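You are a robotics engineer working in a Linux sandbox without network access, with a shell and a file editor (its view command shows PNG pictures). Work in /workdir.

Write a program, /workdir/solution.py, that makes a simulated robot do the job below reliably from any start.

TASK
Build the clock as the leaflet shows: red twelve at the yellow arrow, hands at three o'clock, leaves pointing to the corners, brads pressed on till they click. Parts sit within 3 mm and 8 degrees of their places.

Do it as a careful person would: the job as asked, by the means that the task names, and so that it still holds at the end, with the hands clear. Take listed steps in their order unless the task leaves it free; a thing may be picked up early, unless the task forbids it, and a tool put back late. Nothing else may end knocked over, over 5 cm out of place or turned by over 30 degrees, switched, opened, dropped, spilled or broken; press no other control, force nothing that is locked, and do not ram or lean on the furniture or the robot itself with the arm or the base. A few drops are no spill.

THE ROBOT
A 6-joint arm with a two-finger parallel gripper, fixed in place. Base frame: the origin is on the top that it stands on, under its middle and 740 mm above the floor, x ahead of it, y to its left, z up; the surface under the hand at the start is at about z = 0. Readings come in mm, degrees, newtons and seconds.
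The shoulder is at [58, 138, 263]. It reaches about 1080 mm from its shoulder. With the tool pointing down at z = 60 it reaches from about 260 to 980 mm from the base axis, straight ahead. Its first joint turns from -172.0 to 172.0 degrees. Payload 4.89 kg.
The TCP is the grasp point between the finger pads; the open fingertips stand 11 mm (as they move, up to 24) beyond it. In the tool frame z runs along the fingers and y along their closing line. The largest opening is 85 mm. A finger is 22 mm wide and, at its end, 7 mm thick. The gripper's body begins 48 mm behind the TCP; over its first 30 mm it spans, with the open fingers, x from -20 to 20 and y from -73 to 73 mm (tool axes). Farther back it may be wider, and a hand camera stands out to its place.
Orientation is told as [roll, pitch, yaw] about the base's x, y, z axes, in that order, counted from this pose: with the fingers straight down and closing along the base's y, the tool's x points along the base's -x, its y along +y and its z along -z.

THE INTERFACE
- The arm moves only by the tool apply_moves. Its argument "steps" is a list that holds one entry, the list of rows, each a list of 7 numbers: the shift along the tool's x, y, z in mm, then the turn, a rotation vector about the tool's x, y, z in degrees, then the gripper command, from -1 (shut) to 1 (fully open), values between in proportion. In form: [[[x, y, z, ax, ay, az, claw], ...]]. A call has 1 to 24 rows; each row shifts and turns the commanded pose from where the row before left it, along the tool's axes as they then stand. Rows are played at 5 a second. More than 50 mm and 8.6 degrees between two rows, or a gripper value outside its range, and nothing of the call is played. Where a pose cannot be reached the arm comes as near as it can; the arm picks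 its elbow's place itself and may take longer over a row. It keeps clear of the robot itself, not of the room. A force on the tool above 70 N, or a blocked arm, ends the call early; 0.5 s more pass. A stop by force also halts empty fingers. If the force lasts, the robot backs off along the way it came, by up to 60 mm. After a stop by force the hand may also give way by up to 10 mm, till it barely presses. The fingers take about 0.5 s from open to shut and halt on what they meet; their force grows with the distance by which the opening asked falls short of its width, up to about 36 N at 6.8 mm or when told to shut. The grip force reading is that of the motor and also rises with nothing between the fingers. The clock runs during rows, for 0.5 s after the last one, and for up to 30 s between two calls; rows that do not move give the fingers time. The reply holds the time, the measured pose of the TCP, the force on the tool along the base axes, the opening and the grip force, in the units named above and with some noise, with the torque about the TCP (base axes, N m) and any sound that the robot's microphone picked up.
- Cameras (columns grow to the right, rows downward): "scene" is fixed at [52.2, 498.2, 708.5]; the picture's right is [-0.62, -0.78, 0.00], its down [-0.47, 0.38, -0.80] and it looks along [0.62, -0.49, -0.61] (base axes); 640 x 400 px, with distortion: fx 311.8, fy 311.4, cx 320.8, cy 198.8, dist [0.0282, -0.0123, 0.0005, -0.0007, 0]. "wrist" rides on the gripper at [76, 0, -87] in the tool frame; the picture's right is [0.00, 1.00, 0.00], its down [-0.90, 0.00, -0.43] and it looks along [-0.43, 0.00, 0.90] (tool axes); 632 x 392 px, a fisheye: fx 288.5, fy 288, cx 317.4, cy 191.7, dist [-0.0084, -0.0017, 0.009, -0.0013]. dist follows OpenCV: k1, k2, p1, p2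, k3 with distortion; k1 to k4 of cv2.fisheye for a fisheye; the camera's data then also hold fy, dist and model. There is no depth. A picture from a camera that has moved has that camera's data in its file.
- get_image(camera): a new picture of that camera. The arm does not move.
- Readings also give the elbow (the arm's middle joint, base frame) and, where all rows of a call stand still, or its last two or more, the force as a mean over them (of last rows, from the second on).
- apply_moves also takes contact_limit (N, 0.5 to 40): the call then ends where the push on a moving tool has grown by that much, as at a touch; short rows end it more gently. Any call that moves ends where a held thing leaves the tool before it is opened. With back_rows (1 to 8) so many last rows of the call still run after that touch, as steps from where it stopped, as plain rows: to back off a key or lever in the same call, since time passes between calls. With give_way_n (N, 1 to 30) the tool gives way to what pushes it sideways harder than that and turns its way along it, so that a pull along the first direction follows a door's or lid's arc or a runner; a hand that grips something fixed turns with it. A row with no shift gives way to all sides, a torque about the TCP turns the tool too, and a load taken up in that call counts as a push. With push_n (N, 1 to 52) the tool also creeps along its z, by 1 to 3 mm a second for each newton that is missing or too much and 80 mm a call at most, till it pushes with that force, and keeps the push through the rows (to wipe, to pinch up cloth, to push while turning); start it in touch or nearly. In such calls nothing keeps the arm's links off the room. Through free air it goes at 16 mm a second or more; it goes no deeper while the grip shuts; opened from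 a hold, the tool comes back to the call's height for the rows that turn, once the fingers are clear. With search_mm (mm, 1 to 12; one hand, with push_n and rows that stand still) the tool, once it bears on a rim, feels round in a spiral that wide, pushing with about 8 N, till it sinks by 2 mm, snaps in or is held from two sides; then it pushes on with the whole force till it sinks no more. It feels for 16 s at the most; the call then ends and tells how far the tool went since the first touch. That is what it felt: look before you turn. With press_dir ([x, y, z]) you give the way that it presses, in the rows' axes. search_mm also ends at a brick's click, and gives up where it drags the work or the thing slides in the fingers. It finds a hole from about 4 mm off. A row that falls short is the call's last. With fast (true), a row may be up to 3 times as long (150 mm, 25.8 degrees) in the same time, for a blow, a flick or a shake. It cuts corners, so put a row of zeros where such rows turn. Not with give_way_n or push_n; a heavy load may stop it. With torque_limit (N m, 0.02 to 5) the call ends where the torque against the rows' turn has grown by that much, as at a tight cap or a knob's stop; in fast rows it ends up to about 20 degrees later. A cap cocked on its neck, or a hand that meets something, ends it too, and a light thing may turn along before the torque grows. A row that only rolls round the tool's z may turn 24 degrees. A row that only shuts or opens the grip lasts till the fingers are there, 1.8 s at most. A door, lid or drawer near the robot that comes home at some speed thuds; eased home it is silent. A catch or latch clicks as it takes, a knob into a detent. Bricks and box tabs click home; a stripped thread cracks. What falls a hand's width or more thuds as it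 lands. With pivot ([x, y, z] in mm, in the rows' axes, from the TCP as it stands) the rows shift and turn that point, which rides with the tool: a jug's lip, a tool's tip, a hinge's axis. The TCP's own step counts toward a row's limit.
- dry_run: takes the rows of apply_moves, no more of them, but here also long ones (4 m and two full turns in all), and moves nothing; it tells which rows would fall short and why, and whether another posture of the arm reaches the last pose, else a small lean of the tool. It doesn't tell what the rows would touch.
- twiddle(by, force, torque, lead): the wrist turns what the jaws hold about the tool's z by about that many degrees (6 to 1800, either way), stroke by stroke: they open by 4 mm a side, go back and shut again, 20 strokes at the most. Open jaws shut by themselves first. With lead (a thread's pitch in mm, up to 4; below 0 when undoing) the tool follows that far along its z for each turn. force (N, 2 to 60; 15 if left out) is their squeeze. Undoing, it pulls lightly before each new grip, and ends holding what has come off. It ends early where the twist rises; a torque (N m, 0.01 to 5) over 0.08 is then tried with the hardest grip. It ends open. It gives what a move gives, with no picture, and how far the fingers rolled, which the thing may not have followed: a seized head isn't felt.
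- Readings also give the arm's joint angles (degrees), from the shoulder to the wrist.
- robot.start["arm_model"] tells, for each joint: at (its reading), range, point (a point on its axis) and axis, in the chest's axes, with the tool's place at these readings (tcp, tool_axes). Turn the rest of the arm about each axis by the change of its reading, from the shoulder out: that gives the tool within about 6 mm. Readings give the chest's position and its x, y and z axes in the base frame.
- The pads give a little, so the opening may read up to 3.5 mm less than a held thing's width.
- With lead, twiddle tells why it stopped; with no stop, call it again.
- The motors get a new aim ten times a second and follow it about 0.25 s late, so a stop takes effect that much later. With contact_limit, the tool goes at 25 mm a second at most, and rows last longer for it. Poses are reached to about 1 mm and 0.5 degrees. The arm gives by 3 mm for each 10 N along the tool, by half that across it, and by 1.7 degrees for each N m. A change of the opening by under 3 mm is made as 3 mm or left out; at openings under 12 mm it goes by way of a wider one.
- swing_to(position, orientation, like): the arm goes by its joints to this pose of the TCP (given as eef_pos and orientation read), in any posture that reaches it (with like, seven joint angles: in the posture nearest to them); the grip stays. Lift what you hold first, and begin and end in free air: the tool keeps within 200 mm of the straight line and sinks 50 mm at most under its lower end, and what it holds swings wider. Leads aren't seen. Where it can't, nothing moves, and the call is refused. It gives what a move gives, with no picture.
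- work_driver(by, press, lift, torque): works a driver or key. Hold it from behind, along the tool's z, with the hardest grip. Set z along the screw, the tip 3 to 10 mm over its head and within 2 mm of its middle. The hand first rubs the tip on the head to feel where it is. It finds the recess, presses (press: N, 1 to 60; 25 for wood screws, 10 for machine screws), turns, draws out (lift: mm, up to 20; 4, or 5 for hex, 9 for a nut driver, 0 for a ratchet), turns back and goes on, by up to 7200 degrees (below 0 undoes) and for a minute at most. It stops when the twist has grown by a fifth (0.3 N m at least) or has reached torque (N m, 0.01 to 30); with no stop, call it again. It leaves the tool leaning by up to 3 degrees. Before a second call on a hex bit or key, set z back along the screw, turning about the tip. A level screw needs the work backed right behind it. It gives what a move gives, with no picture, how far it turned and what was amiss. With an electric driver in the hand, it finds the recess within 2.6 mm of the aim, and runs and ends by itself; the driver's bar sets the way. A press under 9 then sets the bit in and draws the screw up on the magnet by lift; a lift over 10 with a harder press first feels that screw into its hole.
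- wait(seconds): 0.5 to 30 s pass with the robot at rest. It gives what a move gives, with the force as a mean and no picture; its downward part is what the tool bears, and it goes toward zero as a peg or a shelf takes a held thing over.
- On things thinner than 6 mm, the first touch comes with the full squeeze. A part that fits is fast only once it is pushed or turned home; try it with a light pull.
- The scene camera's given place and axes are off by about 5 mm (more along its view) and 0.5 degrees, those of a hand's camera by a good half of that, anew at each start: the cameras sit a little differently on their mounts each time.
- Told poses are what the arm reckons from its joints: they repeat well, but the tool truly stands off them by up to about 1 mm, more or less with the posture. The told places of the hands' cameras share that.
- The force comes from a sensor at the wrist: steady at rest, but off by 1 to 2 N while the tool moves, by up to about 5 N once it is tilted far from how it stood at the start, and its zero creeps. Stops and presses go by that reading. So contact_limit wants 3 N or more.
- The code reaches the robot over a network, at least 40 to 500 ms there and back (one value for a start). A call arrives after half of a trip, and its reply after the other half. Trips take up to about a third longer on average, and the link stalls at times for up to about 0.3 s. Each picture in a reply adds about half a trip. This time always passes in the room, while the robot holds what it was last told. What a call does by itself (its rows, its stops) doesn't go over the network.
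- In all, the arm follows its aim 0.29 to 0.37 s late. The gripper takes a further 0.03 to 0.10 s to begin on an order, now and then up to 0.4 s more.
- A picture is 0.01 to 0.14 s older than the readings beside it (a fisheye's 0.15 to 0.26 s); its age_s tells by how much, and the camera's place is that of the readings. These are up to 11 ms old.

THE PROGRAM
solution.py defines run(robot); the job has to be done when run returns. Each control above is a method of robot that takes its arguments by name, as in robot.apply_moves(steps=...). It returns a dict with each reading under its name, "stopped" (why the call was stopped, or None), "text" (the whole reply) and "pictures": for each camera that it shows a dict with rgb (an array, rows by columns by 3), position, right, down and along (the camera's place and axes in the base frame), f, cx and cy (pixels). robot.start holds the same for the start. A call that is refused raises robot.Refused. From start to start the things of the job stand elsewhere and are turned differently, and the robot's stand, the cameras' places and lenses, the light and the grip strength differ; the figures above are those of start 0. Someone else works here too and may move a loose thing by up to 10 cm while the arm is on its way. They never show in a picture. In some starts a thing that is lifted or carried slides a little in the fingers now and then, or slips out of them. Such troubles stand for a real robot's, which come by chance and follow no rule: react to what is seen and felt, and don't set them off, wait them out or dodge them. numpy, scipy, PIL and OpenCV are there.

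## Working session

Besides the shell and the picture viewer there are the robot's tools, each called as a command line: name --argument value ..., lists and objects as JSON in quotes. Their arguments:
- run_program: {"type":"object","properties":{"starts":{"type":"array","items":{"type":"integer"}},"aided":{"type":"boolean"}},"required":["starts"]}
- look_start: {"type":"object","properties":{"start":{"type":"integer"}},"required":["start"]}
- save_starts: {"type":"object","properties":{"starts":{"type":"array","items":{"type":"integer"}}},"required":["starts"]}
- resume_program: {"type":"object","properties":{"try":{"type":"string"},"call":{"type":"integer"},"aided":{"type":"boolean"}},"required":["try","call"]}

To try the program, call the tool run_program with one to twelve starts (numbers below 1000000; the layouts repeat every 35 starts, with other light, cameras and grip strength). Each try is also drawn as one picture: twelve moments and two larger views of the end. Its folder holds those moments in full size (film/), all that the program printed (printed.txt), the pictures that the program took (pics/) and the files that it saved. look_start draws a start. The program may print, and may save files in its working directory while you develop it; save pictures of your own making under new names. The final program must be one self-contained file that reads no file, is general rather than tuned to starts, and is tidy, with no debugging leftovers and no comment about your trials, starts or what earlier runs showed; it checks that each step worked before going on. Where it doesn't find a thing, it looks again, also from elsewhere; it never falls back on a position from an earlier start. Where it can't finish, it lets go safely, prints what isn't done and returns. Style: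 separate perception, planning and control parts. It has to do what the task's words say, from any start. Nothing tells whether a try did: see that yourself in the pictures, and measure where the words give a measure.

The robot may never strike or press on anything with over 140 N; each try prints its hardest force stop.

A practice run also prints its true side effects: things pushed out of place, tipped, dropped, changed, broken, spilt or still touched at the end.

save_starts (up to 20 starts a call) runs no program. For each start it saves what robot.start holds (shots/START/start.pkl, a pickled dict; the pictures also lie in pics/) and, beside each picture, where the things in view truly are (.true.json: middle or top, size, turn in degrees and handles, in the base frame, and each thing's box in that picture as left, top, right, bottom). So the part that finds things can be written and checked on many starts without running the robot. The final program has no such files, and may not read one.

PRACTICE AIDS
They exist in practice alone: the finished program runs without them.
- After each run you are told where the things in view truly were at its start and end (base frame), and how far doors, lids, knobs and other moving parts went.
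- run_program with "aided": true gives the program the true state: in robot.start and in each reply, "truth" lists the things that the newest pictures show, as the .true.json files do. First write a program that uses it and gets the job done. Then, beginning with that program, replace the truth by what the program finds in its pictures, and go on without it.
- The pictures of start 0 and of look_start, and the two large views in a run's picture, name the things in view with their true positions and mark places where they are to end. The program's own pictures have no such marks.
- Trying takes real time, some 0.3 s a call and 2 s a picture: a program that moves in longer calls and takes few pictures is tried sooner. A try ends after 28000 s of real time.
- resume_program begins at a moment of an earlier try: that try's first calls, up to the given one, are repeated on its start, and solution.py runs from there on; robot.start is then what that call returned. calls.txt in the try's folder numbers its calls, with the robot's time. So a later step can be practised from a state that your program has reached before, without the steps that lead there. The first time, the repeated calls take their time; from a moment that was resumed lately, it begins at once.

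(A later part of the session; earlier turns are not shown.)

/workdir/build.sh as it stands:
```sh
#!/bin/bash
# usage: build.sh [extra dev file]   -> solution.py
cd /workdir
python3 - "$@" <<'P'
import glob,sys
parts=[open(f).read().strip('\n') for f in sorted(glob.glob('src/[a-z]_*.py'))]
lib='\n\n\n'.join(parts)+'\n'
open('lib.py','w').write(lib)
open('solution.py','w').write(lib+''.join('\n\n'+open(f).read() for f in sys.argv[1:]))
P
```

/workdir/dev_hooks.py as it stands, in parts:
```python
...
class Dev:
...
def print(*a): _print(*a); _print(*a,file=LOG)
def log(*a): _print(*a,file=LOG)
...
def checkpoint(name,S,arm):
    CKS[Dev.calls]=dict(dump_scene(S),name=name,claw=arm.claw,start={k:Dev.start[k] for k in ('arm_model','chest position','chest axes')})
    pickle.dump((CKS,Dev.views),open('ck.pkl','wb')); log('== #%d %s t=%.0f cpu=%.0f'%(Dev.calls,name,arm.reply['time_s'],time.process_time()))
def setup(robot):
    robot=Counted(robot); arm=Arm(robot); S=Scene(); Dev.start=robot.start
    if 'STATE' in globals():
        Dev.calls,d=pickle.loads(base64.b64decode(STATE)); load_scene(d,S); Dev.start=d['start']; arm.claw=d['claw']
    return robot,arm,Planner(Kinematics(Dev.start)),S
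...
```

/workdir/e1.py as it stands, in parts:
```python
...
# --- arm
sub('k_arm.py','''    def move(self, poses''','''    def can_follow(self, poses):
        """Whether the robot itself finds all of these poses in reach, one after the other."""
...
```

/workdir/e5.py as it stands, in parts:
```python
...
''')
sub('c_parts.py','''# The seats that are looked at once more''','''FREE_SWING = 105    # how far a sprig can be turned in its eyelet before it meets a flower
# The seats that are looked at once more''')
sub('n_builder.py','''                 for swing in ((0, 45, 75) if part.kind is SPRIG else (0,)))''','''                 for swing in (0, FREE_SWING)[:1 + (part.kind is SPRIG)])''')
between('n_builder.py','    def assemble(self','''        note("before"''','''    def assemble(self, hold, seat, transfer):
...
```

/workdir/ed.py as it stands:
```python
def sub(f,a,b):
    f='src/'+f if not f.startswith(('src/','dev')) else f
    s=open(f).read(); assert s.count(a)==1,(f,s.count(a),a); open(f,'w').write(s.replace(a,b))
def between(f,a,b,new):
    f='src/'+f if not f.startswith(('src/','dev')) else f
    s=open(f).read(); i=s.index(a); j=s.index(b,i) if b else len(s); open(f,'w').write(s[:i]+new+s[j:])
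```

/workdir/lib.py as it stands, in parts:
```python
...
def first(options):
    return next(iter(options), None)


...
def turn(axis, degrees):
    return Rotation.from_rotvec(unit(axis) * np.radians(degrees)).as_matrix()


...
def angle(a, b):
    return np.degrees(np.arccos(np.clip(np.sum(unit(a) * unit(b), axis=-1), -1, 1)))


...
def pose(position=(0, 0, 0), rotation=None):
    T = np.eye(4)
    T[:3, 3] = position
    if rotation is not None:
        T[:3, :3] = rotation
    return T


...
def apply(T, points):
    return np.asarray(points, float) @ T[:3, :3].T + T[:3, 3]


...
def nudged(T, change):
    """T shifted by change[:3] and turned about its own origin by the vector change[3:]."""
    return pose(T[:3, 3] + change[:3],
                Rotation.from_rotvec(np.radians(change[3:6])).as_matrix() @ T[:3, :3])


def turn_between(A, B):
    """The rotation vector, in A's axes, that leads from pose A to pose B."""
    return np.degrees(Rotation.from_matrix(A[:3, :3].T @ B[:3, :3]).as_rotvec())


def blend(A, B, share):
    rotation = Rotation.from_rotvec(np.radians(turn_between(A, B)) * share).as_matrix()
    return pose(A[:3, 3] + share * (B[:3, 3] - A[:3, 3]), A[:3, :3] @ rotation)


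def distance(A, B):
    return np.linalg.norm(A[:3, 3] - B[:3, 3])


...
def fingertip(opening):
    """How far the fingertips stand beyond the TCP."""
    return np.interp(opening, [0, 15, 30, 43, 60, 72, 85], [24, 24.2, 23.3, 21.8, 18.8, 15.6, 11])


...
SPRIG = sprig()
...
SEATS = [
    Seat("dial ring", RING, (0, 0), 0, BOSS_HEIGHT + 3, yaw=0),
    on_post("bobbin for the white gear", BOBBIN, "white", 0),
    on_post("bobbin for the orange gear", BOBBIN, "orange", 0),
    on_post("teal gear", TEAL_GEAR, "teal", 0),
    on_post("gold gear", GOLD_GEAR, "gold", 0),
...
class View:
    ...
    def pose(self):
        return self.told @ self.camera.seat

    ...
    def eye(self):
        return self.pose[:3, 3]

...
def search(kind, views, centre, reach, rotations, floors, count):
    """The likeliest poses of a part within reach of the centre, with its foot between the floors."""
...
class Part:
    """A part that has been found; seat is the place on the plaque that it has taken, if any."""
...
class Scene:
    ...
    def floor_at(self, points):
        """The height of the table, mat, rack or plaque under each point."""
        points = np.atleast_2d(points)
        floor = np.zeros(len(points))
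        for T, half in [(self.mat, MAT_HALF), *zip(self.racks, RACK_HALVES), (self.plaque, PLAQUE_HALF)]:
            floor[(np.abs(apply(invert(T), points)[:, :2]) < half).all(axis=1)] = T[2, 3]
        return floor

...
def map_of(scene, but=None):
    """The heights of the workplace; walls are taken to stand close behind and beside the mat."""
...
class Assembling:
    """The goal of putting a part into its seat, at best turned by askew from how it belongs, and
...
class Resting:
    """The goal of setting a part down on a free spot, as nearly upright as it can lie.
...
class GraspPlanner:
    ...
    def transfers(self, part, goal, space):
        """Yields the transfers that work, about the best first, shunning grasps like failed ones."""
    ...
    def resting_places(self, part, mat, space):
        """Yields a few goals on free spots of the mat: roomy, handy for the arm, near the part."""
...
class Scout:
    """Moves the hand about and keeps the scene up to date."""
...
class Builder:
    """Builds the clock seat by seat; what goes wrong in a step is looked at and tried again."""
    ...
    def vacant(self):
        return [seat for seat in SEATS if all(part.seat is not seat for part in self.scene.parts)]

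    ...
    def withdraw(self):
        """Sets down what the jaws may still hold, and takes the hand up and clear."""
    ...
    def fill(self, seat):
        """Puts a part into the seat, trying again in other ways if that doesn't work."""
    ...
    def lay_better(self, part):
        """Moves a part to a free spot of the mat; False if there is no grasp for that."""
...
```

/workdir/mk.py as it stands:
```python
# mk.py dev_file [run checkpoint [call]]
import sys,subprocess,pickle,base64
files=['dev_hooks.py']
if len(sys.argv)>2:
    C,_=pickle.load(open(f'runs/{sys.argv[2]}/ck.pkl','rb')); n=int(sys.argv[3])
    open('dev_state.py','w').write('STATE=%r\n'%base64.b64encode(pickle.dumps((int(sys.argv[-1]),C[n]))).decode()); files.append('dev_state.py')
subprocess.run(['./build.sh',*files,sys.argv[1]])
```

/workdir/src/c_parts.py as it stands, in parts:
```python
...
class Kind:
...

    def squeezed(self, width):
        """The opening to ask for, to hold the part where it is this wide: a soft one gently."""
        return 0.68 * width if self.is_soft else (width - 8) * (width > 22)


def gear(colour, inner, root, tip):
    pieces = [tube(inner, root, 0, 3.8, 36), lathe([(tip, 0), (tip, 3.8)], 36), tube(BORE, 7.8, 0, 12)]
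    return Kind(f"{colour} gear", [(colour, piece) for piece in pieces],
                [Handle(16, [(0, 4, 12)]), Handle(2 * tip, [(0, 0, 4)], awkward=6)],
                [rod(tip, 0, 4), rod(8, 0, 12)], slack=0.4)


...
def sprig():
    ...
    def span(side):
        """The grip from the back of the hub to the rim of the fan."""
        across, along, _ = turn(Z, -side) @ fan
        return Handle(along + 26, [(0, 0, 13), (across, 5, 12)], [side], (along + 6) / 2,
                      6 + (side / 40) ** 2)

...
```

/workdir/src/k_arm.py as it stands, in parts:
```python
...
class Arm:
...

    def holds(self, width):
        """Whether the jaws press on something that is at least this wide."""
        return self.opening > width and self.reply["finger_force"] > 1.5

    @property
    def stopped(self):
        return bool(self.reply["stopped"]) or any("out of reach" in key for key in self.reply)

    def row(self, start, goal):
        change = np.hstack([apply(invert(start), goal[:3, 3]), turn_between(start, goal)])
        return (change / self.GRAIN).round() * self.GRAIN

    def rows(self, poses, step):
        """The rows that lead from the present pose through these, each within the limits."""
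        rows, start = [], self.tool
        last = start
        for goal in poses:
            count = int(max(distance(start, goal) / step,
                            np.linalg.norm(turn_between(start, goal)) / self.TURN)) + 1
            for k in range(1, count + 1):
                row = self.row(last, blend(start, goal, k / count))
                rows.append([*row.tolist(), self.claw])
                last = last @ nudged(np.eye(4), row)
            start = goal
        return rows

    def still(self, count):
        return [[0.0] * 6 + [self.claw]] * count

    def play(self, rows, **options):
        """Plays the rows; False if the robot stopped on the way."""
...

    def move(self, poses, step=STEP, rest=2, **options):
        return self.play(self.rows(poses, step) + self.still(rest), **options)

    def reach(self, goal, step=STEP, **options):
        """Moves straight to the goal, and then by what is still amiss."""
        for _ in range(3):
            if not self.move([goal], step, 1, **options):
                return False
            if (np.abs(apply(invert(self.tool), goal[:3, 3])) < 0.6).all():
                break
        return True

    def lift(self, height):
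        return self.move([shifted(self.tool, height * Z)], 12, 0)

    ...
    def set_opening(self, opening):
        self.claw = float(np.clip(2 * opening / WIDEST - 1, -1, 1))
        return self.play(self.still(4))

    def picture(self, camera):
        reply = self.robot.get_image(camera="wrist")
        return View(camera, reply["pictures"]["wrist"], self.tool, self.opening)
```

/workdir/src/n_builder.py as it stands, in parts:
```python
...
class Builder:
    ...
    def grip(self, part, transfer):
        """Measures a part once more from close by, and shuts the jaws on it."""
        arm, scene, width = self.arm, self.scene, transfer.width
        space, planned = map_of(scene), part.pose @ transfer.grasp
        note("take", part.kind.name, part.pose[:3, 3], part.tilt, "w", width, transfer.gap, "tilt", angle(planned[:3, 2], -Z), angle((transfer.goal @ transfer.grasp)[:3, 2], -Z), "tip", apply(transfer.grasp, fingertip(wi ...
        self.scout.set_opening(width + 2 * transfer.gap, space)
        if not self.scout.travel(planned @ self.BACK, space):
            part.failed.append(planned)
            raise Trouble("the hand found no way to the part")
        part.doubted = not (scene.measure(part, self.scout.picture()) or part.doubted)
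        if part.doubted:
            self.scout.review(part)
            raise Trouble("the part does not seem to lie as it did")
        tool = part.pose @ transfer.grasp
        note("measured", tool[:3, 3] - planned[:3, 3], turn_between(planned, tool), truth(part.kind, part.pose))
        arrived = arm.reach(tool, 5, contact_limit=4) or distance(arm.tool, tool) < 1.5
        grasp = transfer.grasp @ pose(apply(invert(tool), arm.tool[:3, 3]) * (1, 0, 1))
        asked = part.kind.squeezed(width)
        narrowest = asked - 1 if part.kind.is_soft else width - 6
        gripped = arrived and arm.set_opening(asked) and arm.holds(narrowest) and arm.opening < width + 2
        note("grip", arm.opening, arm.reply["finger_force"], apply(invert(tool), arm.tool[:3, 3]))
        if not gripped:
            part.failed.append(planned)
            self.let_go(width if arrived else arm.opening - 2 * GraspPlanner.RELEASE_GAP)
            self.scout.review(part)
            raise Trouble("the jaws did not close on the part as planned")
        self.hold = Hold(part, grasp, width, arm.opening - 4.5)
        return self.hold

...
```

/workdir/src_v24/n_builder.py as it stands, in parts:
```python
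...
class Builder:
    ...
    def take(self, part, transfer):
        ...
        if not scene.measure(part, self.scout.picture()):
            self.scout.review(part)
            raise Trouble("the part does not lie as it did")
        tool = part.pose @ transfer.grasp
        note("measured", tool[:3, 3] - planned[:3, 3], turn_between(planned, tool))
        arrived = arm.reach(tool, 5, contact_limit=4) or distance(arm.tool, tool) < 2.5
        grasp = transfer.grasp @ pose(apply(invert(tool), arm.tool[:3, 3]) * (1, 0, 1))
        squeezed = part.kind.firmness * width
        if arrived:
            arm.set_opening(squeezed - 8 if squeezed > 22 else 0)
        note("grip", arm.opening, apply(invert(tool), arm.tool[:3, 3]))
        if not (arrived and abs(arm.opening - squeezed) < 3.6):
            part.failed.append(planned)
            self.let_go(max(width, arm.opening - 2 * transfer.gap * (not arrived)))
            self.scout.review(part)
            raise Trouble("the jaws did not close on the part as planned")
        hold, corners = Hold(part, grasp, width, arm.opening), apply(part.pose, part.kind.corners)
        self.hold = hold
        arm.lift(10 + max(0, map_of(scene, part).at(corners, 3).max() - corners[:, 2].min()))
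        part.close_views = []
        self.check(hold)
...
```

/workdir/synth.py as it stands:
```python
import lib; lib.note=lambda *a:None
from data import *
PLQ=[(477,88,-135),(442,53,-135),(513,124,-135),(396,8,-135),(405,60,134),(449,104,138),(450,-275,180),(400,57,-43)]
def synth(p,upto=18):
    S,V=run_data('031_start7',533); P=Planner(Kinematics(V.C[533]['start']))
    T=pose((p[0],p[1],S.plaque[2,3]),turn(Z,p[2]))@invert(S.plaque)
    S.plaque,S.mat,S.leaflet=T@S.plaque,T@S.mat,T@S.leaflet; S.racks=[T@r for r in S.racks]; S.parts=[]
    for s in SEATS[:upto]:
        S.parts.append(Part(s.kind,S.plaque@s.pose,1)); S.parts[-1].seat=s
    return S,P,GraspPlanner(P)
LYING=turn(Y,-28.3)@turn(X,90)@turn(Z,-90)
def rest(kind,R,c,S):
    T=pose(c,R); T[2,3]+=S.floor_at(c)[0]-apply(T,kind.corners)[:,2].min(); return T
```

```bash
cd /workdir && cp -r src src_v29 && cat > t_s.py <<'E'
from synth import *
import sys,time
rng=np.random.default_rng(1)
for p in PLQ[:1]+PLQ[4:5]+PLQ[6:7]:
  for seat_i in (18,19):
    S,P,G=synth(p,seat_i); seat=SEATS[seat_i]
    for k in range(4):
        R=turn(Z,rng.uniform(0,360))@LYING
        if k%2: R=R@turn(Y,180)
        c=apply(S.mat,(rng.choice([-1,1])*rng.uniform(200,330),rng.uniform(-130,-60),0))
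        part=Part(SPRIG,rest(SPRIG,R,c,S),1); S.parts.append(part); space=map_of(S,part); t0=time.time()
        t=first(t for sw in (0,105) for t in G.transfers(part,Assembling(seat,S.plaque,sw),space)); how='direct'
        if t is None: t=first(t for g in G.resting_places(part,S.mat,space) for t in G.transfers(part,g,space)); how='lay'
        S.parts.remove(part)
        if t is None: print('none'); continue
        tool=part.pose@t.grasp; tip=fingertip(t.width*.75)
        cs=np.array([apply(t.grasp,(x,0,tip)) for x in (-11,11)]); low=cs[np.argmin(apply(part.pose,cs)[:,2])]
        print(p[2],seat_i,how,'w %.0f'%t.width,'pitch %.0f roll %.0f'%(angle(tool[:3,2],-Z),np.degrees(np.arcsin(abs(tool[2,1])))),'low corner s %.1f h %.1f'%(low[2],apply(part.pose,low)[2]-S.floor_at(c)[0]),'short %.1f'%t.short,'goal tilt %.0f'%angle((t.goal@t.grasp)[:3,2],-Z),'ends',cs[:,2].round(1),'%.1fs'%(time.time()-t0))
E
OMP_NUM_THREADS=1 python3 t_s.py; grep -h "^--" runs/036*/log.txt runs/034*/log.txt | cut -c1-220
```

```text
-135 18 lay w 28 pitch 16 roll 0 low corner s -0.0 h 1.6 short 0.0 goal tilt 0 ends [-0.  0.] 3.7s
-135 18 lay w 43 pitch 24 roll 0 low corner s -0.2 h 0.8 short 0.0 goal tilt 24 ends [-0.2 19.9] 0.3s
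-135 18 direct w 43 pitch 30 roll 0 low corner s 14.0 h 1.0 short 5.3 goal tilt 60 ends [-5.1 14. ] 0.1s
-135 18 direct w 43 pitch 36 roll 0 low corner s 13.5 h 1.1 short 4.4 goal tilt 54 ends [13.5 -4.3] 0.3s
-135 19 direct w 43 pitch 48 roll 0 low corner s 12.0 h 0.7 short 2.6 goal tilt 42 ends [12.  -2.8] 0.5s
-135 19 direct w 43 pitch 36 roll 0 low corner s 12.9 h 0.3 short 5.0 goal tilt 54 ends [12.9 -4.9] 0.1s
-135 19 lay w 43 pitch 0 roll 0 low corner s 18.2 h 4.7 short 0.0 goal tilt 0 ends [18.2 -3.8] 0.5s
-135 19 direct w 43 pitch 36 roll 0 low corner s 12.9 h 0.3 short 5.0 goal tilt 54 ends [12.9 -4.9] 0.1s
134 18 direct w 43 pitch 60 roll 0 low corner s 5.1 h 1.9 short 5.7 goal tilt 30 ends [ 5.1 -5.9] 0.2s
134 18 direct w 43 pitch 60 roll 0 low corner s 4.2 h 1.4 short 6.5 goal tilt 30 ends [ 4.2 -6.8] 0.3s
134 18 lay w 43 pitch 0 roll 0 low corner s 18.2 h 4.7 short 0.0 goal tilt 0 ends [-3.8 18.2] 0.4s
134 18 direct w 43 pitch 48 roll 0 low corner s 12.0 h 0.7 short 2.6 goal tilt 42 ends [12.  -2.8] 0.2s
134 19 lay w 28 pitch 2 roll 0 low corner s -0.0 h 2.2 short 0.0 goal tilt 0 ends [ 0. -0.] 0.3s
134 19 direct w 43 pitch 30 roll 0 low corner s 13.5 h 0.1 short 5.8 goal tilt 60 ends [-5.6 13.5] 0.1s
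134 19 direct w 43 pitch 36 roll 0 low corner s 9.6 h 2.7 short 8.2 goal tilt 54 ends [ 9.6 -8.2] 0.2s
134 19 direct w 43 pitch 48 roll 0 low corner s 12.0 h 0.7 short 2.6 goal tilt 42 ends [12.  -2.8] 0.3s
none
180 18 lay w 43 pitch 6 roll 0 low corner s -3.1 h 3.6 short 0.0 goal tilt 6 ends [-3.1 18.8] 0.3s
180 18 direct w 43 pitch 30 roll 0 low corner s 14.0 h 1.0 short 5.3 goal tilt 60 ends [-5.1 14. ] 0.2s
none
180 19 lay w 43 pitch 0 roll 0 low corner s 18.2 h 4.7 short 0.0 goal tilt 0 ends [18.2 -3.8] 0.5s
180 19 direct w 43 pitch 36 roll 0 low corner s 12.9 h 0.3 short 5.0 goal tilt 54 ends [12.9 -4.9] 0.1s
180 19 lay w 3 pitch 26 roll 0 low corner s 8.5 h 6.9 short 0.0 goal tilt 0 ends [8.5 8.5] 0.3s
none
-- 5 42 4.5 err s 1.4 h 0.3 end 29.6 0.4 dc [5.5 2.  3.1] tilt 90 [(42.0, 0.0), (39.2, 0.2), (35.6, 0.8), (33.6, 2.1), (32.4, 6.4)]
-- 5 42 6.5 err s 1.9 h 0.2 end 31.6 4.6 dc [-0.7  3.5 -1.7] tilt 90 [(42.0, 0.1), (39.2, 0.0), (36.0, 2.1), (32.8, 2.5), (32.4, 10.1)]
-- 5 42 8.5 err s 1.8 h -0.6 end 31.2 5.3 dc [ 2.7 -0.2 -0.4] tilt 90 [(42.0, 0.0), (38.8, 0.0), (36.0, 0.1), (34.0, 1.0), (32.0, 6.9)]
-- 5 52 4.5 err s 1.1 h -0.6 end 29.6 10.5 dc [-0.8  3.5 -0.6] tilt 90 [(42.0, 0.0), (38.8, 0.1), (36.4, 0.9), (34.0, 0.6), (31.6, 4.4), (29.6, 10.3)]
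-- 5 52 6.5 err s 0.7 h -0.7 end 32.0 11.5 dc [ 4.2 -1.4 -1.8] tilt 90 [(42.4, 0.0), (39.2, 0.1), (34.8, 0.7), (32.8, 3.3), (31.2, 11.2)]
-- 5 52 8.5 err s 0.4 h -0.1 end 30.0 0.1 dc [ 3.1 -1.4 -4.7] tilt 90 [(42.4, 0.0), (39.2, 0.1), (35.6, 2.0), (33.6, 1.8), (32.0, 8.1)]
-- 5 62 4.5 err s 1.2 h 0.4 end 30.8 5.8 dc [-0.3  3.  -1.6] tilt 90 [(42.4, 0.1), (39.2, 0.0), (34.8, 1.2), (33.6, 2.6), (32.0, 5.5)]
-- 5 62 6.5 err s 1.9 h -0.3 end 31.6 5.2 dc [ 4.6 -1.1 -0.7] tilt 90 [(42.4, 0.0), (39.2, 0.1), (36.0, 2.1), (32.8, 2.7), (32.4, 8.8)]
-- 5 62 8.5 err s 1.8 h -0.5 end 26.8 0.0 dc [10.8  2.1 -7.7] tilt 90 [(42.0, 0.0), (38.8, 0.0), (36.0, 0.0), (32.8, 0.0), (30.0, 0.1), (26.8, 0.1)]
-- 2 42 4.5 err s 1.3 h -0.4 end 31.2 5.7 dc [-1.7  2.4 -0.2] tilt 90 [(42.0, 0.1), (38.8, 0.0), (36.0, 0.1), (33.6, 1.7), (31.6, 9.9)]
-- 2 42 6.5 err s 0.6 h 0.5 end 30.4 1.9 dc [ 7.6 -2.9 -0. ] tilt 90 [(42.4, 0.0), (39.2, 0.0), (33.6, 1.5), (33.6, 1.9), (32.0, 6.8)]
-- 2 42 8.5 err s 0.8 h -0.4 end 30.0 0.3 dc [ 4.4 -1.9 -3.9] tilt 91 [(42.4, 0.0), (39.2, 0.1), (35.6, 0.1), (34.0, 1.4), (31.6, 11.6)]
-- 2 52 4.5 err s 1.0 h -0.7 end 30.0 8.0 dc [-0.8  2.2 -0.7] tilt 90 [(42.0, 0.0), (38.8, 0.0), (36.0, 0.1), (33.6, 1.5), (30.0, 8.1)]
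-- 2 52 6.5 err s 1.3 h 0.6 end 33.6 1.8 dc [-2.6  1.9 -0.9] tilt 90 [(42.4, 0.0), (39.2, 0.2), (34.4, 1.2), (34.0, 3.9)]
-- 2 52 8.5 err s 1.5 h -0.1 end 33.2 2.8 dc [-0.6  2.5 -0.5] tilt 90 [(42.4, 0.0), (39.2, 0.1), (35.2, 0.2), (33.2, 2.9)]
-- 2 62 4.5 err s 0.6 h 0.1 end 32.8 2.5 dc [-0.5  2.6 -0.5] tilt 90 [(42.4, 0.1), (39.2, 0.0), (35.2, 1.2), (32.8, 2.7)]
-- 2 62 6.5 err s 1.3 h 0.3 end 32.8 3.2 dc [-0.1  2.8 -1.4] tilt 90 [(42.4, 0.0), (39.2, 0.0), (34.8, 1.4), (32.8, 3.2)]
-- 2 62 8.5 err s 0.9 h -0.3 end 27.2 0.1 dc [ 8.8 -0.2 -6.4] tilt 90 [(42.4, 0.1), (39.2, 0.0), (36.4, 0.1), (33.2, 0.0), (30.4, 0.0), (27.2, 0.0)]
-- [45, 41, 38, 35, 32, 29] w 42.8 tilt 53 tip [ 2.47 11.59  0.59] err [0.27 0.42 0.36]
-- [45, 41, 38, 35, 32, 29] w 42.8 tilt 53 tip [ 1.43 12.14  2.21] err [ 0.37  0.36 -0.24]
-- [34] w 42.8 tilt 47 tip [ 3.08 11.26  0.61] err [-0.53 -0.17 -0.24]
-- [29] w 42.8 tilt 47 tip [ 2.49 11.58  1.35] err [ 0.09 -0.04 -0.18]
-- [44, 36] w 42.8 tilt 42 tip [ 2.37 11.64  2.04] err [-0.63 -0.49 -0.08]
-- [44, 33] w 42.8 tilt 41 tip [ 3.03 11.29  1.37] err [-0.5   0.46 -0.45]
```

```bash
cd /workdir && cat > t_g.py <<'E'
import glob,re
for f in sorted(glob.glob('runs/*/log.txt')):
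    L=open(f).read().split('\n')
    for i,l in enumerate(L):
        m=re.search(r'take leaf sprig \[(.*?)\] ([\d.]+) w ([\d.]+) ([\d.]+) tilt ([\d.]+) ([\d.]+) tip \[(.*?)\](?: short ([\d.]+))?',l)
        if m and float(m[3])>30 and float(m[2])>45:
            nxt=[]
            for x in L[i+1:i+25]:
                if 'take ' in x or '==' in x: break
                g=re.search(r' grip ([\d.]+) ([\d.]+)',x)
                if g: nxt.append('grip %s %s'%(g[1],g[2]))
                if re.search(r' height ',x): nxt.append('h'+x.split()[2])
                if 'slipped' in x: nxt.append('SLIP')
                if 'did not close' in x: nxt.append('NOCLOSE')
                if 'set down' in x: nxt.append('setdown')
                if 'left the tool' in x: nxt.append('left')
            print(f.split('/')[1],'ptilt',m[2],'w',m[3],'pitch',m[5],m[6],'tip',' '.join(m[7].split()),'short',m[8],nxt)
E
python3 t_g.py | cut -c1-170
```

```text
026_start0 ptilt 89.0 w 44.78 pitch 29.02 59.83 tip 5.71 8.16 4.7 short 5.87 ['h14.92', 'h15.54', 'h15.4']
026_start0 ptilt 87.72 w 44.78 pitch 33.72 53.83 tip 4.03 9.06 5.44 short 4.5 ['h16.77', 'h15.74', 'h16.0']
026_start0 ptilt 91.56 w 44.78 pitch 61.62 30.1 tip -0.15 11.12 2.6 short 3.81 ['h5.03']
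026_start0 ptilt 89.23 w 44.78 pitch 0.81 0.0 tip 6.3 7.85 7.2 short 0.0 ['setdown']
026_start0 ptilt 88.99 w 46.44 pitch 42.74 47.95 tip -0.96 11.28 3.66 short 5.72 ['h16.68', 'h16.89', 'h16.78']
026_start0 ptilt 88.6 w 44.78 pitch 40.62 47.99 tip 5.16 8.45 3.86 short 5.53 ['h5.82']
026_start1 ptilt 84.5 w 42.12 pitch 6.55 12.0 tip 6.92 5.29 5.91 short 0.0 []
026_start1 ptilt 89.19 w 44.78 pitch 5.4 6.0 tip 6.27 7.86 6.68 short 0.0 ['setdown']
026_start1 ptilt 88.5 w 44.78 pitch 46.55 41.96 tip 3.66 9.25 4.97 short 3.25 ['h15.1', 'h15.04', 'h18.55']
026_start10 ptilt 89.02 w 44.78 pitch 2.06 0.0 tip 8.95 6.44 7.2 short 0.0 ['setdown']
026_start10 ptilt 93.64 w 44.78 pitch 45.64 48.02 tip 3.85 9.15 5.19 short 3.84 ['h13.63', 'h13.85', 'h13.28']
026_start10 ptilt 88.78 w 44.78 pitch 40.79 48.02 tip 5.16 8.45 3.86 short 5.18 ['h4.6']
026_start5 ptilt 90.06 w 44.78 pitch 42.06 48.04 tip 4.51 8.8 4.53 short 4.51 ['h10.81', 'h10.22', 'h13.31']
027_start5 ptilt 89.85 w 42.78 pitch 30.03 60.08 tip 6.12 9.08 4.74 short 5.86 ['NOCLOSE']
027_start5 ptilt 89.73 w 42.78 pitch 41.73 48.08 tip 4.27 10.06 5.24 short 3.98 ['NOCLOSE']
027_start5 ptilt 89.32 w 42.78 pitch 59.33 30.08 tip 2.35 11.08 -0.8 short 7.25 ['NOCLOSE']
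027_start5 ptilt 89.44 w 42.78 pitch 47.44 42.08 tip 3.23 10.61 0.12 short 8.19 ['NOCLOSE']
027_start5 ptilt 89.34 w 42.78 pitch 59.34 30.08 tip 2.35 11.08 -0.8 short 7.25 ['NOCLOSE']
027_start5 ptilt 89.58 w 42.78 pitch 1.58 0.0 tip 7.58 8.3 7.2 short 0.0 ['NOCLOSE']
027_start5 ptilt 91.84 w 42.78 pitch 43.87 48.08 tip 3.22 10.62 0.93 short 8.29 ['NOCLOSE']
027_start5 ptilt 89.18 w 42.78 pitch 1.63 0.0 tip 10.23 6.89 7.2 short 0.0 ['NOCLOSE']
027_start5 ptilt 89.2 w 42.78 pitch 1.2 0.0 tip 10.23 6.89 7.2 short 0.0 ['NOCLOSE']
027_start5 ptilt 89.62 w 42.78 pitch 1.26 0.0 tip 7.58 8.3 7.2 short 0.0 ['NOCLOSE']
029_start5 ptilt 89.63 w 42.78 pitch 2.02 0.0 tip 7.24 9.05 7.2 short 0.0 ['grip 30.7 4.3', 'setdown']
029_start5 ptilt 90.02 w 42.78 pitch 48.03 42.04 tip 3.93 10.81 5.52 short 2.7 ['grip 29.1 0.0', 'NOCLOSE']
029_start5 ptilt 89.98 w 42.78 pitch 60.02 30.04 tip 1.41 12.15 1.51 short 4.85 ['grip 30.7 4.3', 'h14.92', 'h4.72']
030_start0 ptilt 89.57 w 42.78 pitch 29.65 59.83 tip 6.62 9.38 4.57 short 6.01 ['grip 31.2 5.0', 'h6.52']
030_start0 ptilt 64.71 w 44.44 pitch 46.8 18.12 tip -2.33 12.01 4.22 short 0.28 ['grip 33.5 12.2', 'h7.84', 'h6.34']
030_start0 ptilt 66.38 w 44.44 pitch 30.62 36.12 tip -3.75 11.66 3.86 short 3.7 ['grip 33.5 12.5', 'h11.69', 'h3.59']
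031_start0 ptilt 89.41 w 42.78 pitch 35.59 53.84 tip 4.92 10.28 5.28 short 4.66 ['left', 'grip 29.1 0.1', 'NOCLOSE']
031_start0 ptilt 65.67 w 44.44 pitch 18.78 47.84 tip 4.37 11.5 4.44 short 4.79 ['grip 33.5 12.5', 'h14.99', 'h14.89']
031_start0 ptilt 66.16 w 44.44 pitch 13.6 53.96 tip 8.91 10.37 10.84 short 0.0 ['grip 29.9 0.0', 'NOCLOSE']
031_start0 ptilt 68.04 w 44.44 pitch 16.07 53.96 tip 8.91 10.37 10.84 short 0.0 ['grip 33.5 12.0', 'h14.95', 'h11.9', 'h11.35', 'h10.05', 'h9.35']
031_start8 ptilt 89.34 w 42.78 pitch 53.38 35.94 tip 2.98 11.31 -0.22 short 7.63 ['grip 29.2 8.0', 'h12.75']
032_start7 ptilt 89.78 w 42.78 pitch 53.8 36.1 tip 1.95 11.86 1.4 short 5.93 ['grip 28.8 9.1', 'h14.37', 'h14.4']
033_start7 ptilt 90.23 w 42.78 pitch 48.29 42.1 tip 1.89 11.89 2.1 short 6.13 ['left', 'grip 32.4 1.7', 'NOCLOSE']
033_start7 ptilt 89.89 w 42.78 pitch 41.92 48.1 tip 2.37 11.64 2.04 short 6.99 ['left', 'grip 30.4 13.8', 'NOCLOSE']
033_start7 ptilt 90.1 w 42.78 pitch 48.14 42.1 tip 2.49 11.58 1.35 short 6.87 ['left', 'grip 32.8 12.3', 'NOCLOSE']
033_start7 ptilt 89.98 w 42.78 pitch 54.0 36.1 tip 1.43 12.14 2.21 short 5.12 ['left', 'grip 29.6 0.3', 'NOCLOSE']
033_start7 ptilt 90.94 w 42.78 pitch 43.03 48.1 tip 2.37 11.64 2.04 short 6.99 ['left', 'grip 31.2 15.4', 'NOCLOSE']
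033_start7 ptilt 89.69 w 42.78 pitch 47.71 42.1 tip 1.89 11.89 2.1 short 6.13 ['left', 'grip 30.8 14.6', 'NOCLOSE']
033_start7 ptilt 89.69 w 42.78 pitch 53.71 36.1 tip 1.43 12.14 2.21 short 5.12 ['left', 'grip 30.8 14.6', 'NOCLOSE']
033_start7 ptilt 89.31 w 42.78 pitch 47.35 42.1 tip 1.89 11.89 2.1 short 6.13 ['left', 'grip 29.6 0.0', 'NOCLOSE']
033_start7 ptilt 89.31 w 42.78 pitch 59.34 30.1 tip 1.41 12.15 1.51 short 4.86 ['grip 28.8 11.3']
035_start7 ptilt 89.23 w 42.78 pitch 3.27 0.0 tip 8.12 8.58 7.2 short 0.0 ['left', 'grip 30.8 6.6']
```

```bash
cd /workdir && python3 - <<'E'
from ed import *
between('k_arm.py','    def holds(self, width):','    def row(self','''    def holds(self, width):
        """Whether the jaws press on something that is at least this wide."""
        return self.opening > width and self.reply["finger_force"] > 0.7

    @property
    def stopped(self):
        return bool(self.reply["stopped"]) or any("out of reach" in key for key in self.reply)

    @property
    def jolted(self):
        """Whether the robot stopped for a thing that has only stirred in the jaws."""
        return "left the tool" in self.reply["text"] and self.holds(2)

''')
between('k_arm.py','    def rows(self, poses, step):','    def still(self','''    def subdivided(self, poses, step):
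        """The way from the present pose through these, in steps that fit into one row each."""
        way = []
        for start, goal in zip([self.tool, *poses], poses):
            count = int(max(distance(start, goal) / step,
                            np.linalg.norm(turn_between(start, goal)) / self.TURN)) + 1
            way += [blend(start, goal, k / count) for k in range(1, count + 1)]
        return way

    def rows(self, way):
        rows, last = [], self.tool
        for goal in way:
            row = self.row(last, goal)
            rows.append([*row.tolist(), self.claw])
            last = last @ nudged(np.eye(4), row)
        return rows

''')
between('k_arm.py','    def move(self, poses','    def reach(self','''    def move(self, poses, step=STEP, rest=2, **options):
        """Moves through the poses; False if the robot is stopped on the way by more than a jolt."""
        for _ in range(8):
            way = self.subdivided(poses, step)
            if self.play(self.rows(way) + self.still(rest), **options):
                return True
            if not self.jolted:
                break
            gone = np.argmin([distance(self.tool, T) + np.linalg.norm(turn_between(self.tool, T))
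                              for T in way])
            poses = way[min(gone + 1, len(way) - 1):]
        return False

''')
sub('k_arm.py','''        return self.play(self.still(4))
''','''        self.play(self.still(4))

    def squeeze(self, openings):
        """Shuts the jaws to one opening after the other, until they press on something."""
        for opening in openings:
            self.set_opening(opening)
            if self.reply["finger_force"] > 2.3:
                break
''')
between('c_parts.py','    def squeezed(self, width):','def gear(','''    def squeezes(self, width):
        """The openings to ask for in turn, to hold the part where it is this wide: a soft one gently."""
        if not self.is_soft:
            return [(width - 8) * (width > 22)]
        return np.arange(width - 4, 0.62 * width, -3) if width > 30 else [0.68 * width]


''')
sub('c_parts.py','[(0, 0, 13), (across, 5, 12)]','[(0, 0, 9.5), (across, 4, 12)]')
sub('n_builder.py','''        asked = part.kind.squeezed(width)
        narrowest = asked - 1 if part.kind.is_soft else width - 6
        gripped = arrived and arm.set_opening(asked) and arm.holds(narrowest) and arm.opening < width + 2
''','''        if arrived:
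            arm.squeeze(part.kind.squeezes(width))
        narrowest = 0.62 * width - 1 if part.kind.is_soft else width - 6
        gripped = arrived and arm.holds(narrowest) and arm.opening < width + 2
''')
E
grep -n "set_opening\|squeezed\|\.rows(" src/*.py | grep -v "def " ; grep -n "depth > len" src/i_grasps.py; ./build.sh; OMP_NUM_THREADS=1 python3 t_s.py
```

```text
src/i_grasps.py:28:    They have to reach past a line, in the direction across it, or a round part is squeezed out."""
src/k_arm.py:86:            if self.play(self.rows(way) + self.still(rest), **options):
src/k_arm.py:123:            self.set_opening(opening)
src/m_scout.py:41:            self.arm.set_opening(opening)
src/m_scout.py:45:        self.set_opening(WIDEST, space)
src/n_builder.py:46:        arm.set_opening(WIDEST)
src/n_builder.py:95:        self.scout.set_opening(width + 2 * transfer.gap, space)
src/n_builder.py:145:        self.arm.set_opening(width + 2 * GraspPlanner.RELEASE_GAP)
src/n_builder.py:192:            self.scout.set_opening(0, space)
src/n_builder.py:311:        self.scout.set_opening(0, space)
src/n_builder.py:381:            self.scout.set_opening(24, space)
src/n_builder.py:384:                    arm.set_opening(15)
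src/n_builder.py:387:                    arm.set_opening(4)
34:        if covered < min(3.9, 0.6 * length) or depth > len(lines[0]) / 4 + 5:
-135 18 lay w 28 pitch 16 roll 0 low corner s -0.0 h 1.6 short 0.0 goal tilt 0 ends [-0.  0.] 3.4s
-135 18 lay w 43 pitch 24 roll 0 low corner s -0.8 h 0.9 short 0.0 goal tilt 24 ends [-0.8 19.3] 0.3s
-135 18 direct w 43 pitch 30 roll 0 low corner s 12.5 h 1.1 short 6.7 goal tilt 60 ends [-6.5 12.5] 0.1s
-135 18 direct w 43 pitch 54 roll 0 low corner s 5.1 h 2.7 short 7.6 goal tilt 36 ends [ 5.1 -7.8] 0.2s
-135 19 direct w 43 pitch 60 roll 0 low corner s 2.4 h 1.9 short 8.4 goal tilt 30 ends [ 2.4 -8.6] 0.3s
-135 19 direct w 43 pitch 48 roll 0 low corner s 9.5 h 0.3 short 5.1 goal tilt 42 ends [ 9.5 -5.2] 0.1s
-135 19 lay w 43 pitch 0 roll 0 low corner s 17.2 h 4.7 short 0.0 goal tilt 0 ends [17.2 -4.8] 0.4s
-135 19 direct w 43 pitch 48 roll 0 low corner s 9.5 h 0.3 short 5.1 goal tilt 42 ends [ 9.5 -5.2] 0.1s
134 18 direct w 43 pitch 60 roll 0 low corner s 2.4 h 1.9 short 8.4 goal tilt 30 ends [ 2.4 -8.6] 0.1s
134 18 direct w 43 pitch 60 roll 0 low corner s 2.4 h 1.9 short 8.4 goal tilt 30 ends [ 2.4 -8.6] 0.2s
134 18 lay w 43 pitch 0 roll 0 low corner s 17.2 h 4.7 short 0.0 goal tilt 0 ends [-4.8 17.2] 0.3s
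134 18 direct w 43 pitch 48 roll 0 low corner s 9.5 h 0.3 short 5.1 goal tilt 42 ends [ 9.5 -5.2] 0.1s
134 19 lay w 28 pitch 2 roll 0 low corner s -0.0 h 2.2 short 0.0 goal tilt 0 ends [ 0. -0.] 0.3s
134 19 direct w 43 pitch 36 roll 0 low corner s 11.3 h 0.5 short 6.6 goal tilt 54 ends [-6.5 11.3] 0.1s
134 19 direct w 43 pitch 30 roll 0 low corner s 12.0 h 0.2 short 7.2 goal tilt 60 ends [-7. 12.] 0.1s
134 19 direct w 43 pitch 60 roll 0 low corner s 2.4 h 1.9 short 8.4 goal tilt 30 ends [ 2.4 -8.6] 0.2s
none
180 18 lay w 43 pitch 6 roll 0 low corner s -3.9 h 3.6 short 0.0 goal tilt 6 ends [-3.9 18. ] 0.3s
180 18 direct w 43 pitch 36 roll 0 low corner s 11.3 h 0.5 short 6.6 goal tilt 54 ends [-6.5 11.3] 0.1s
none
180 19 lay w 43 pitch 0 roll 0 low corner s 17.2 h 4.7 short 0.0 goal tilt 0 ends [17.2 -4.8] 0.4s
180 19 direct w 43 pitch 60 roll 0 low corner s 2.4 h 1.9 short 8.4 goal tilt 30 ends [ 2.4 -8.6] 0.1s
180 19 lay w 3 pitch 26 roll 0 low corner s 8.5 h 6.9 short 0.0 goal tilt 0 ends [8.5 8.5] 0.3s
none
```

```bash
cd /workdir && cat > dev_x.py <<'E'
def run(robot):
    robot,arm,P,S=setup(robot); scout=Scout(arm,P,S); B=Builder(scout); rng=np.random.default_rng(SEED)
    seat=B.vacant()[0]
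    try:
        for k in range(CYCLES):
            arm.play(arm.still(1)); checkpoint('cycle %d'%k,S,arm); c0=Dev.calls
            B.fill(seat); print('cycle',k,'calls',Dev.calls-c0)
            part=[p for p in S.parts if p.seat is seat][0]; part.seat=None; part.troubles=0
            tc=Resting.turn_costs; Resting.turn_costs=lambda self,goals: rng.uniform(0,6,len(self.turns))
            SPRIG.lying_tilt=rng.choice([0,40,90])
            with contextlib.suppress(Trouble): B.lay_better(part)
            Resting.turn_costs=tc; SPRIG.lying_tilt=90
    except Trouble as t: print('FAILED',t)
    finally:
        arm.play(arm.still(1)); checkpoint('end',S,arm)
    B.withdraw()
SEED,CYCLES=1,10
E
python3 mk.py dev_x.py 031_start7 533
```

```text
(no output)
```

resume_program --try "031_start7" --call 533 --aided true

```text
start 7: the program ran to its end; ended at 2214 s after 625 calls; force stops 0; side effects: none; picture: runs/037_start7/film.png
truly, at the start (base frame, mm): clock plaque middle [442.0, 53.0, 35.0], turned -135.0 degrees; cream dial ring middle [283.0, -120.0, 12.0], turned -95.0 degrees; short hour hand middle [565.0, 218.0, 13.0], turned -45.0 degrees; long minute hand middle [631.0, 285.0, 12.0], turned -45.0 degrees; gold gear middle [652.0, 91.0, 14.0], turned 28.0 degrees; teal gear middle [601.0, 157.0, 14.0], turned 80.0 degrees; orange gear middle [735.0, 262.0, 14.0], turned -34.0 degrees; wooden bobbin middle [866.0, 156.0, 7.0], turned -46.0 degrees; white gear middle [762.0, 106.0, 14.0], turned 142.0 degrees; wooden bobbin middle [623.0, 227.0, 15.0], turned 153.0 degrees; red cast flower middle [315.0, -364.0, 16.0], turned 97.0 degrees; yellow cast flower middle [265.0, -296.0, 24.0], turned -132.0 degrees; red cast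 flower middle [336.0, -265.0, 28.0], turned -69.0 degrees; blue cast flower middle [435.0, -166.0, 28.0], turned -135.0 degrees; green leaf sprig middle [173.0, -193.0, 26.0], turned 135.0 degrees; green leaf sprig middle [374.0, -332.0, 14.0], turned -95.0 degrees
truly, at the end (base frame, mm): clock plaque middle [443.0, 53.0, 35.0], turned -135.0 degrees; cream dial ring middle [442.0, 52.0, 32.0], turned -134.0 degrees; short hour hand middle [433.0, 44.0, 42.0], turned 132.0 degrees; long minute hand middle [458.0, 36.0, 51.0], turned -135.0 degrees; gold gear middle [548.0, 85.0, 34.0], turned 29.0 degrees; teal gear middle [469.0, 161.0, 34.0], turned 81.0 degrees; orange gear middle [503.0, 118.0, 47.0], turned -34.0 degrees; wooden bobbin middle [503.0, 117.0, 34.0], turned -50.0 degrees; white gear middle [531.0, 43.0, 47.0], turned 98.0 degrees; red cast flower middle [353.0, 58.0, 30.0], turned 95.0 degrees; yellow cast flower middle [356.0, 2.0, 30.0], turned -27.0 degrees; red cast flower middle [394.0, -36.0, 30.0], turned -83.0 degrees; blue cast flower middle [448.0, -37.0, 30.0], turned -90.0 degrees; green leaf sprig middle [480.0, -100.0, 20.0], turned -114.0 degrees; green leaf sprig middle [534.0, 274.0, 20.0], turned -87.0 degrees; silver brad middle [503.0, 117.0, 60.0], turned -5.0 degrees
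cycle 0 calls 74
solution.py:1760: RuntimeWarning: invalid value encountered in arcsin
  tilts, rolls = angle(tools[:, :3, 2], -Z), np.degrees(np.arcsin(np.abs(tools[:, 2, 1])))
cycle 1 calls 73
cycle 2 calls 68
FAILED the lower leaves could not be put in place
```

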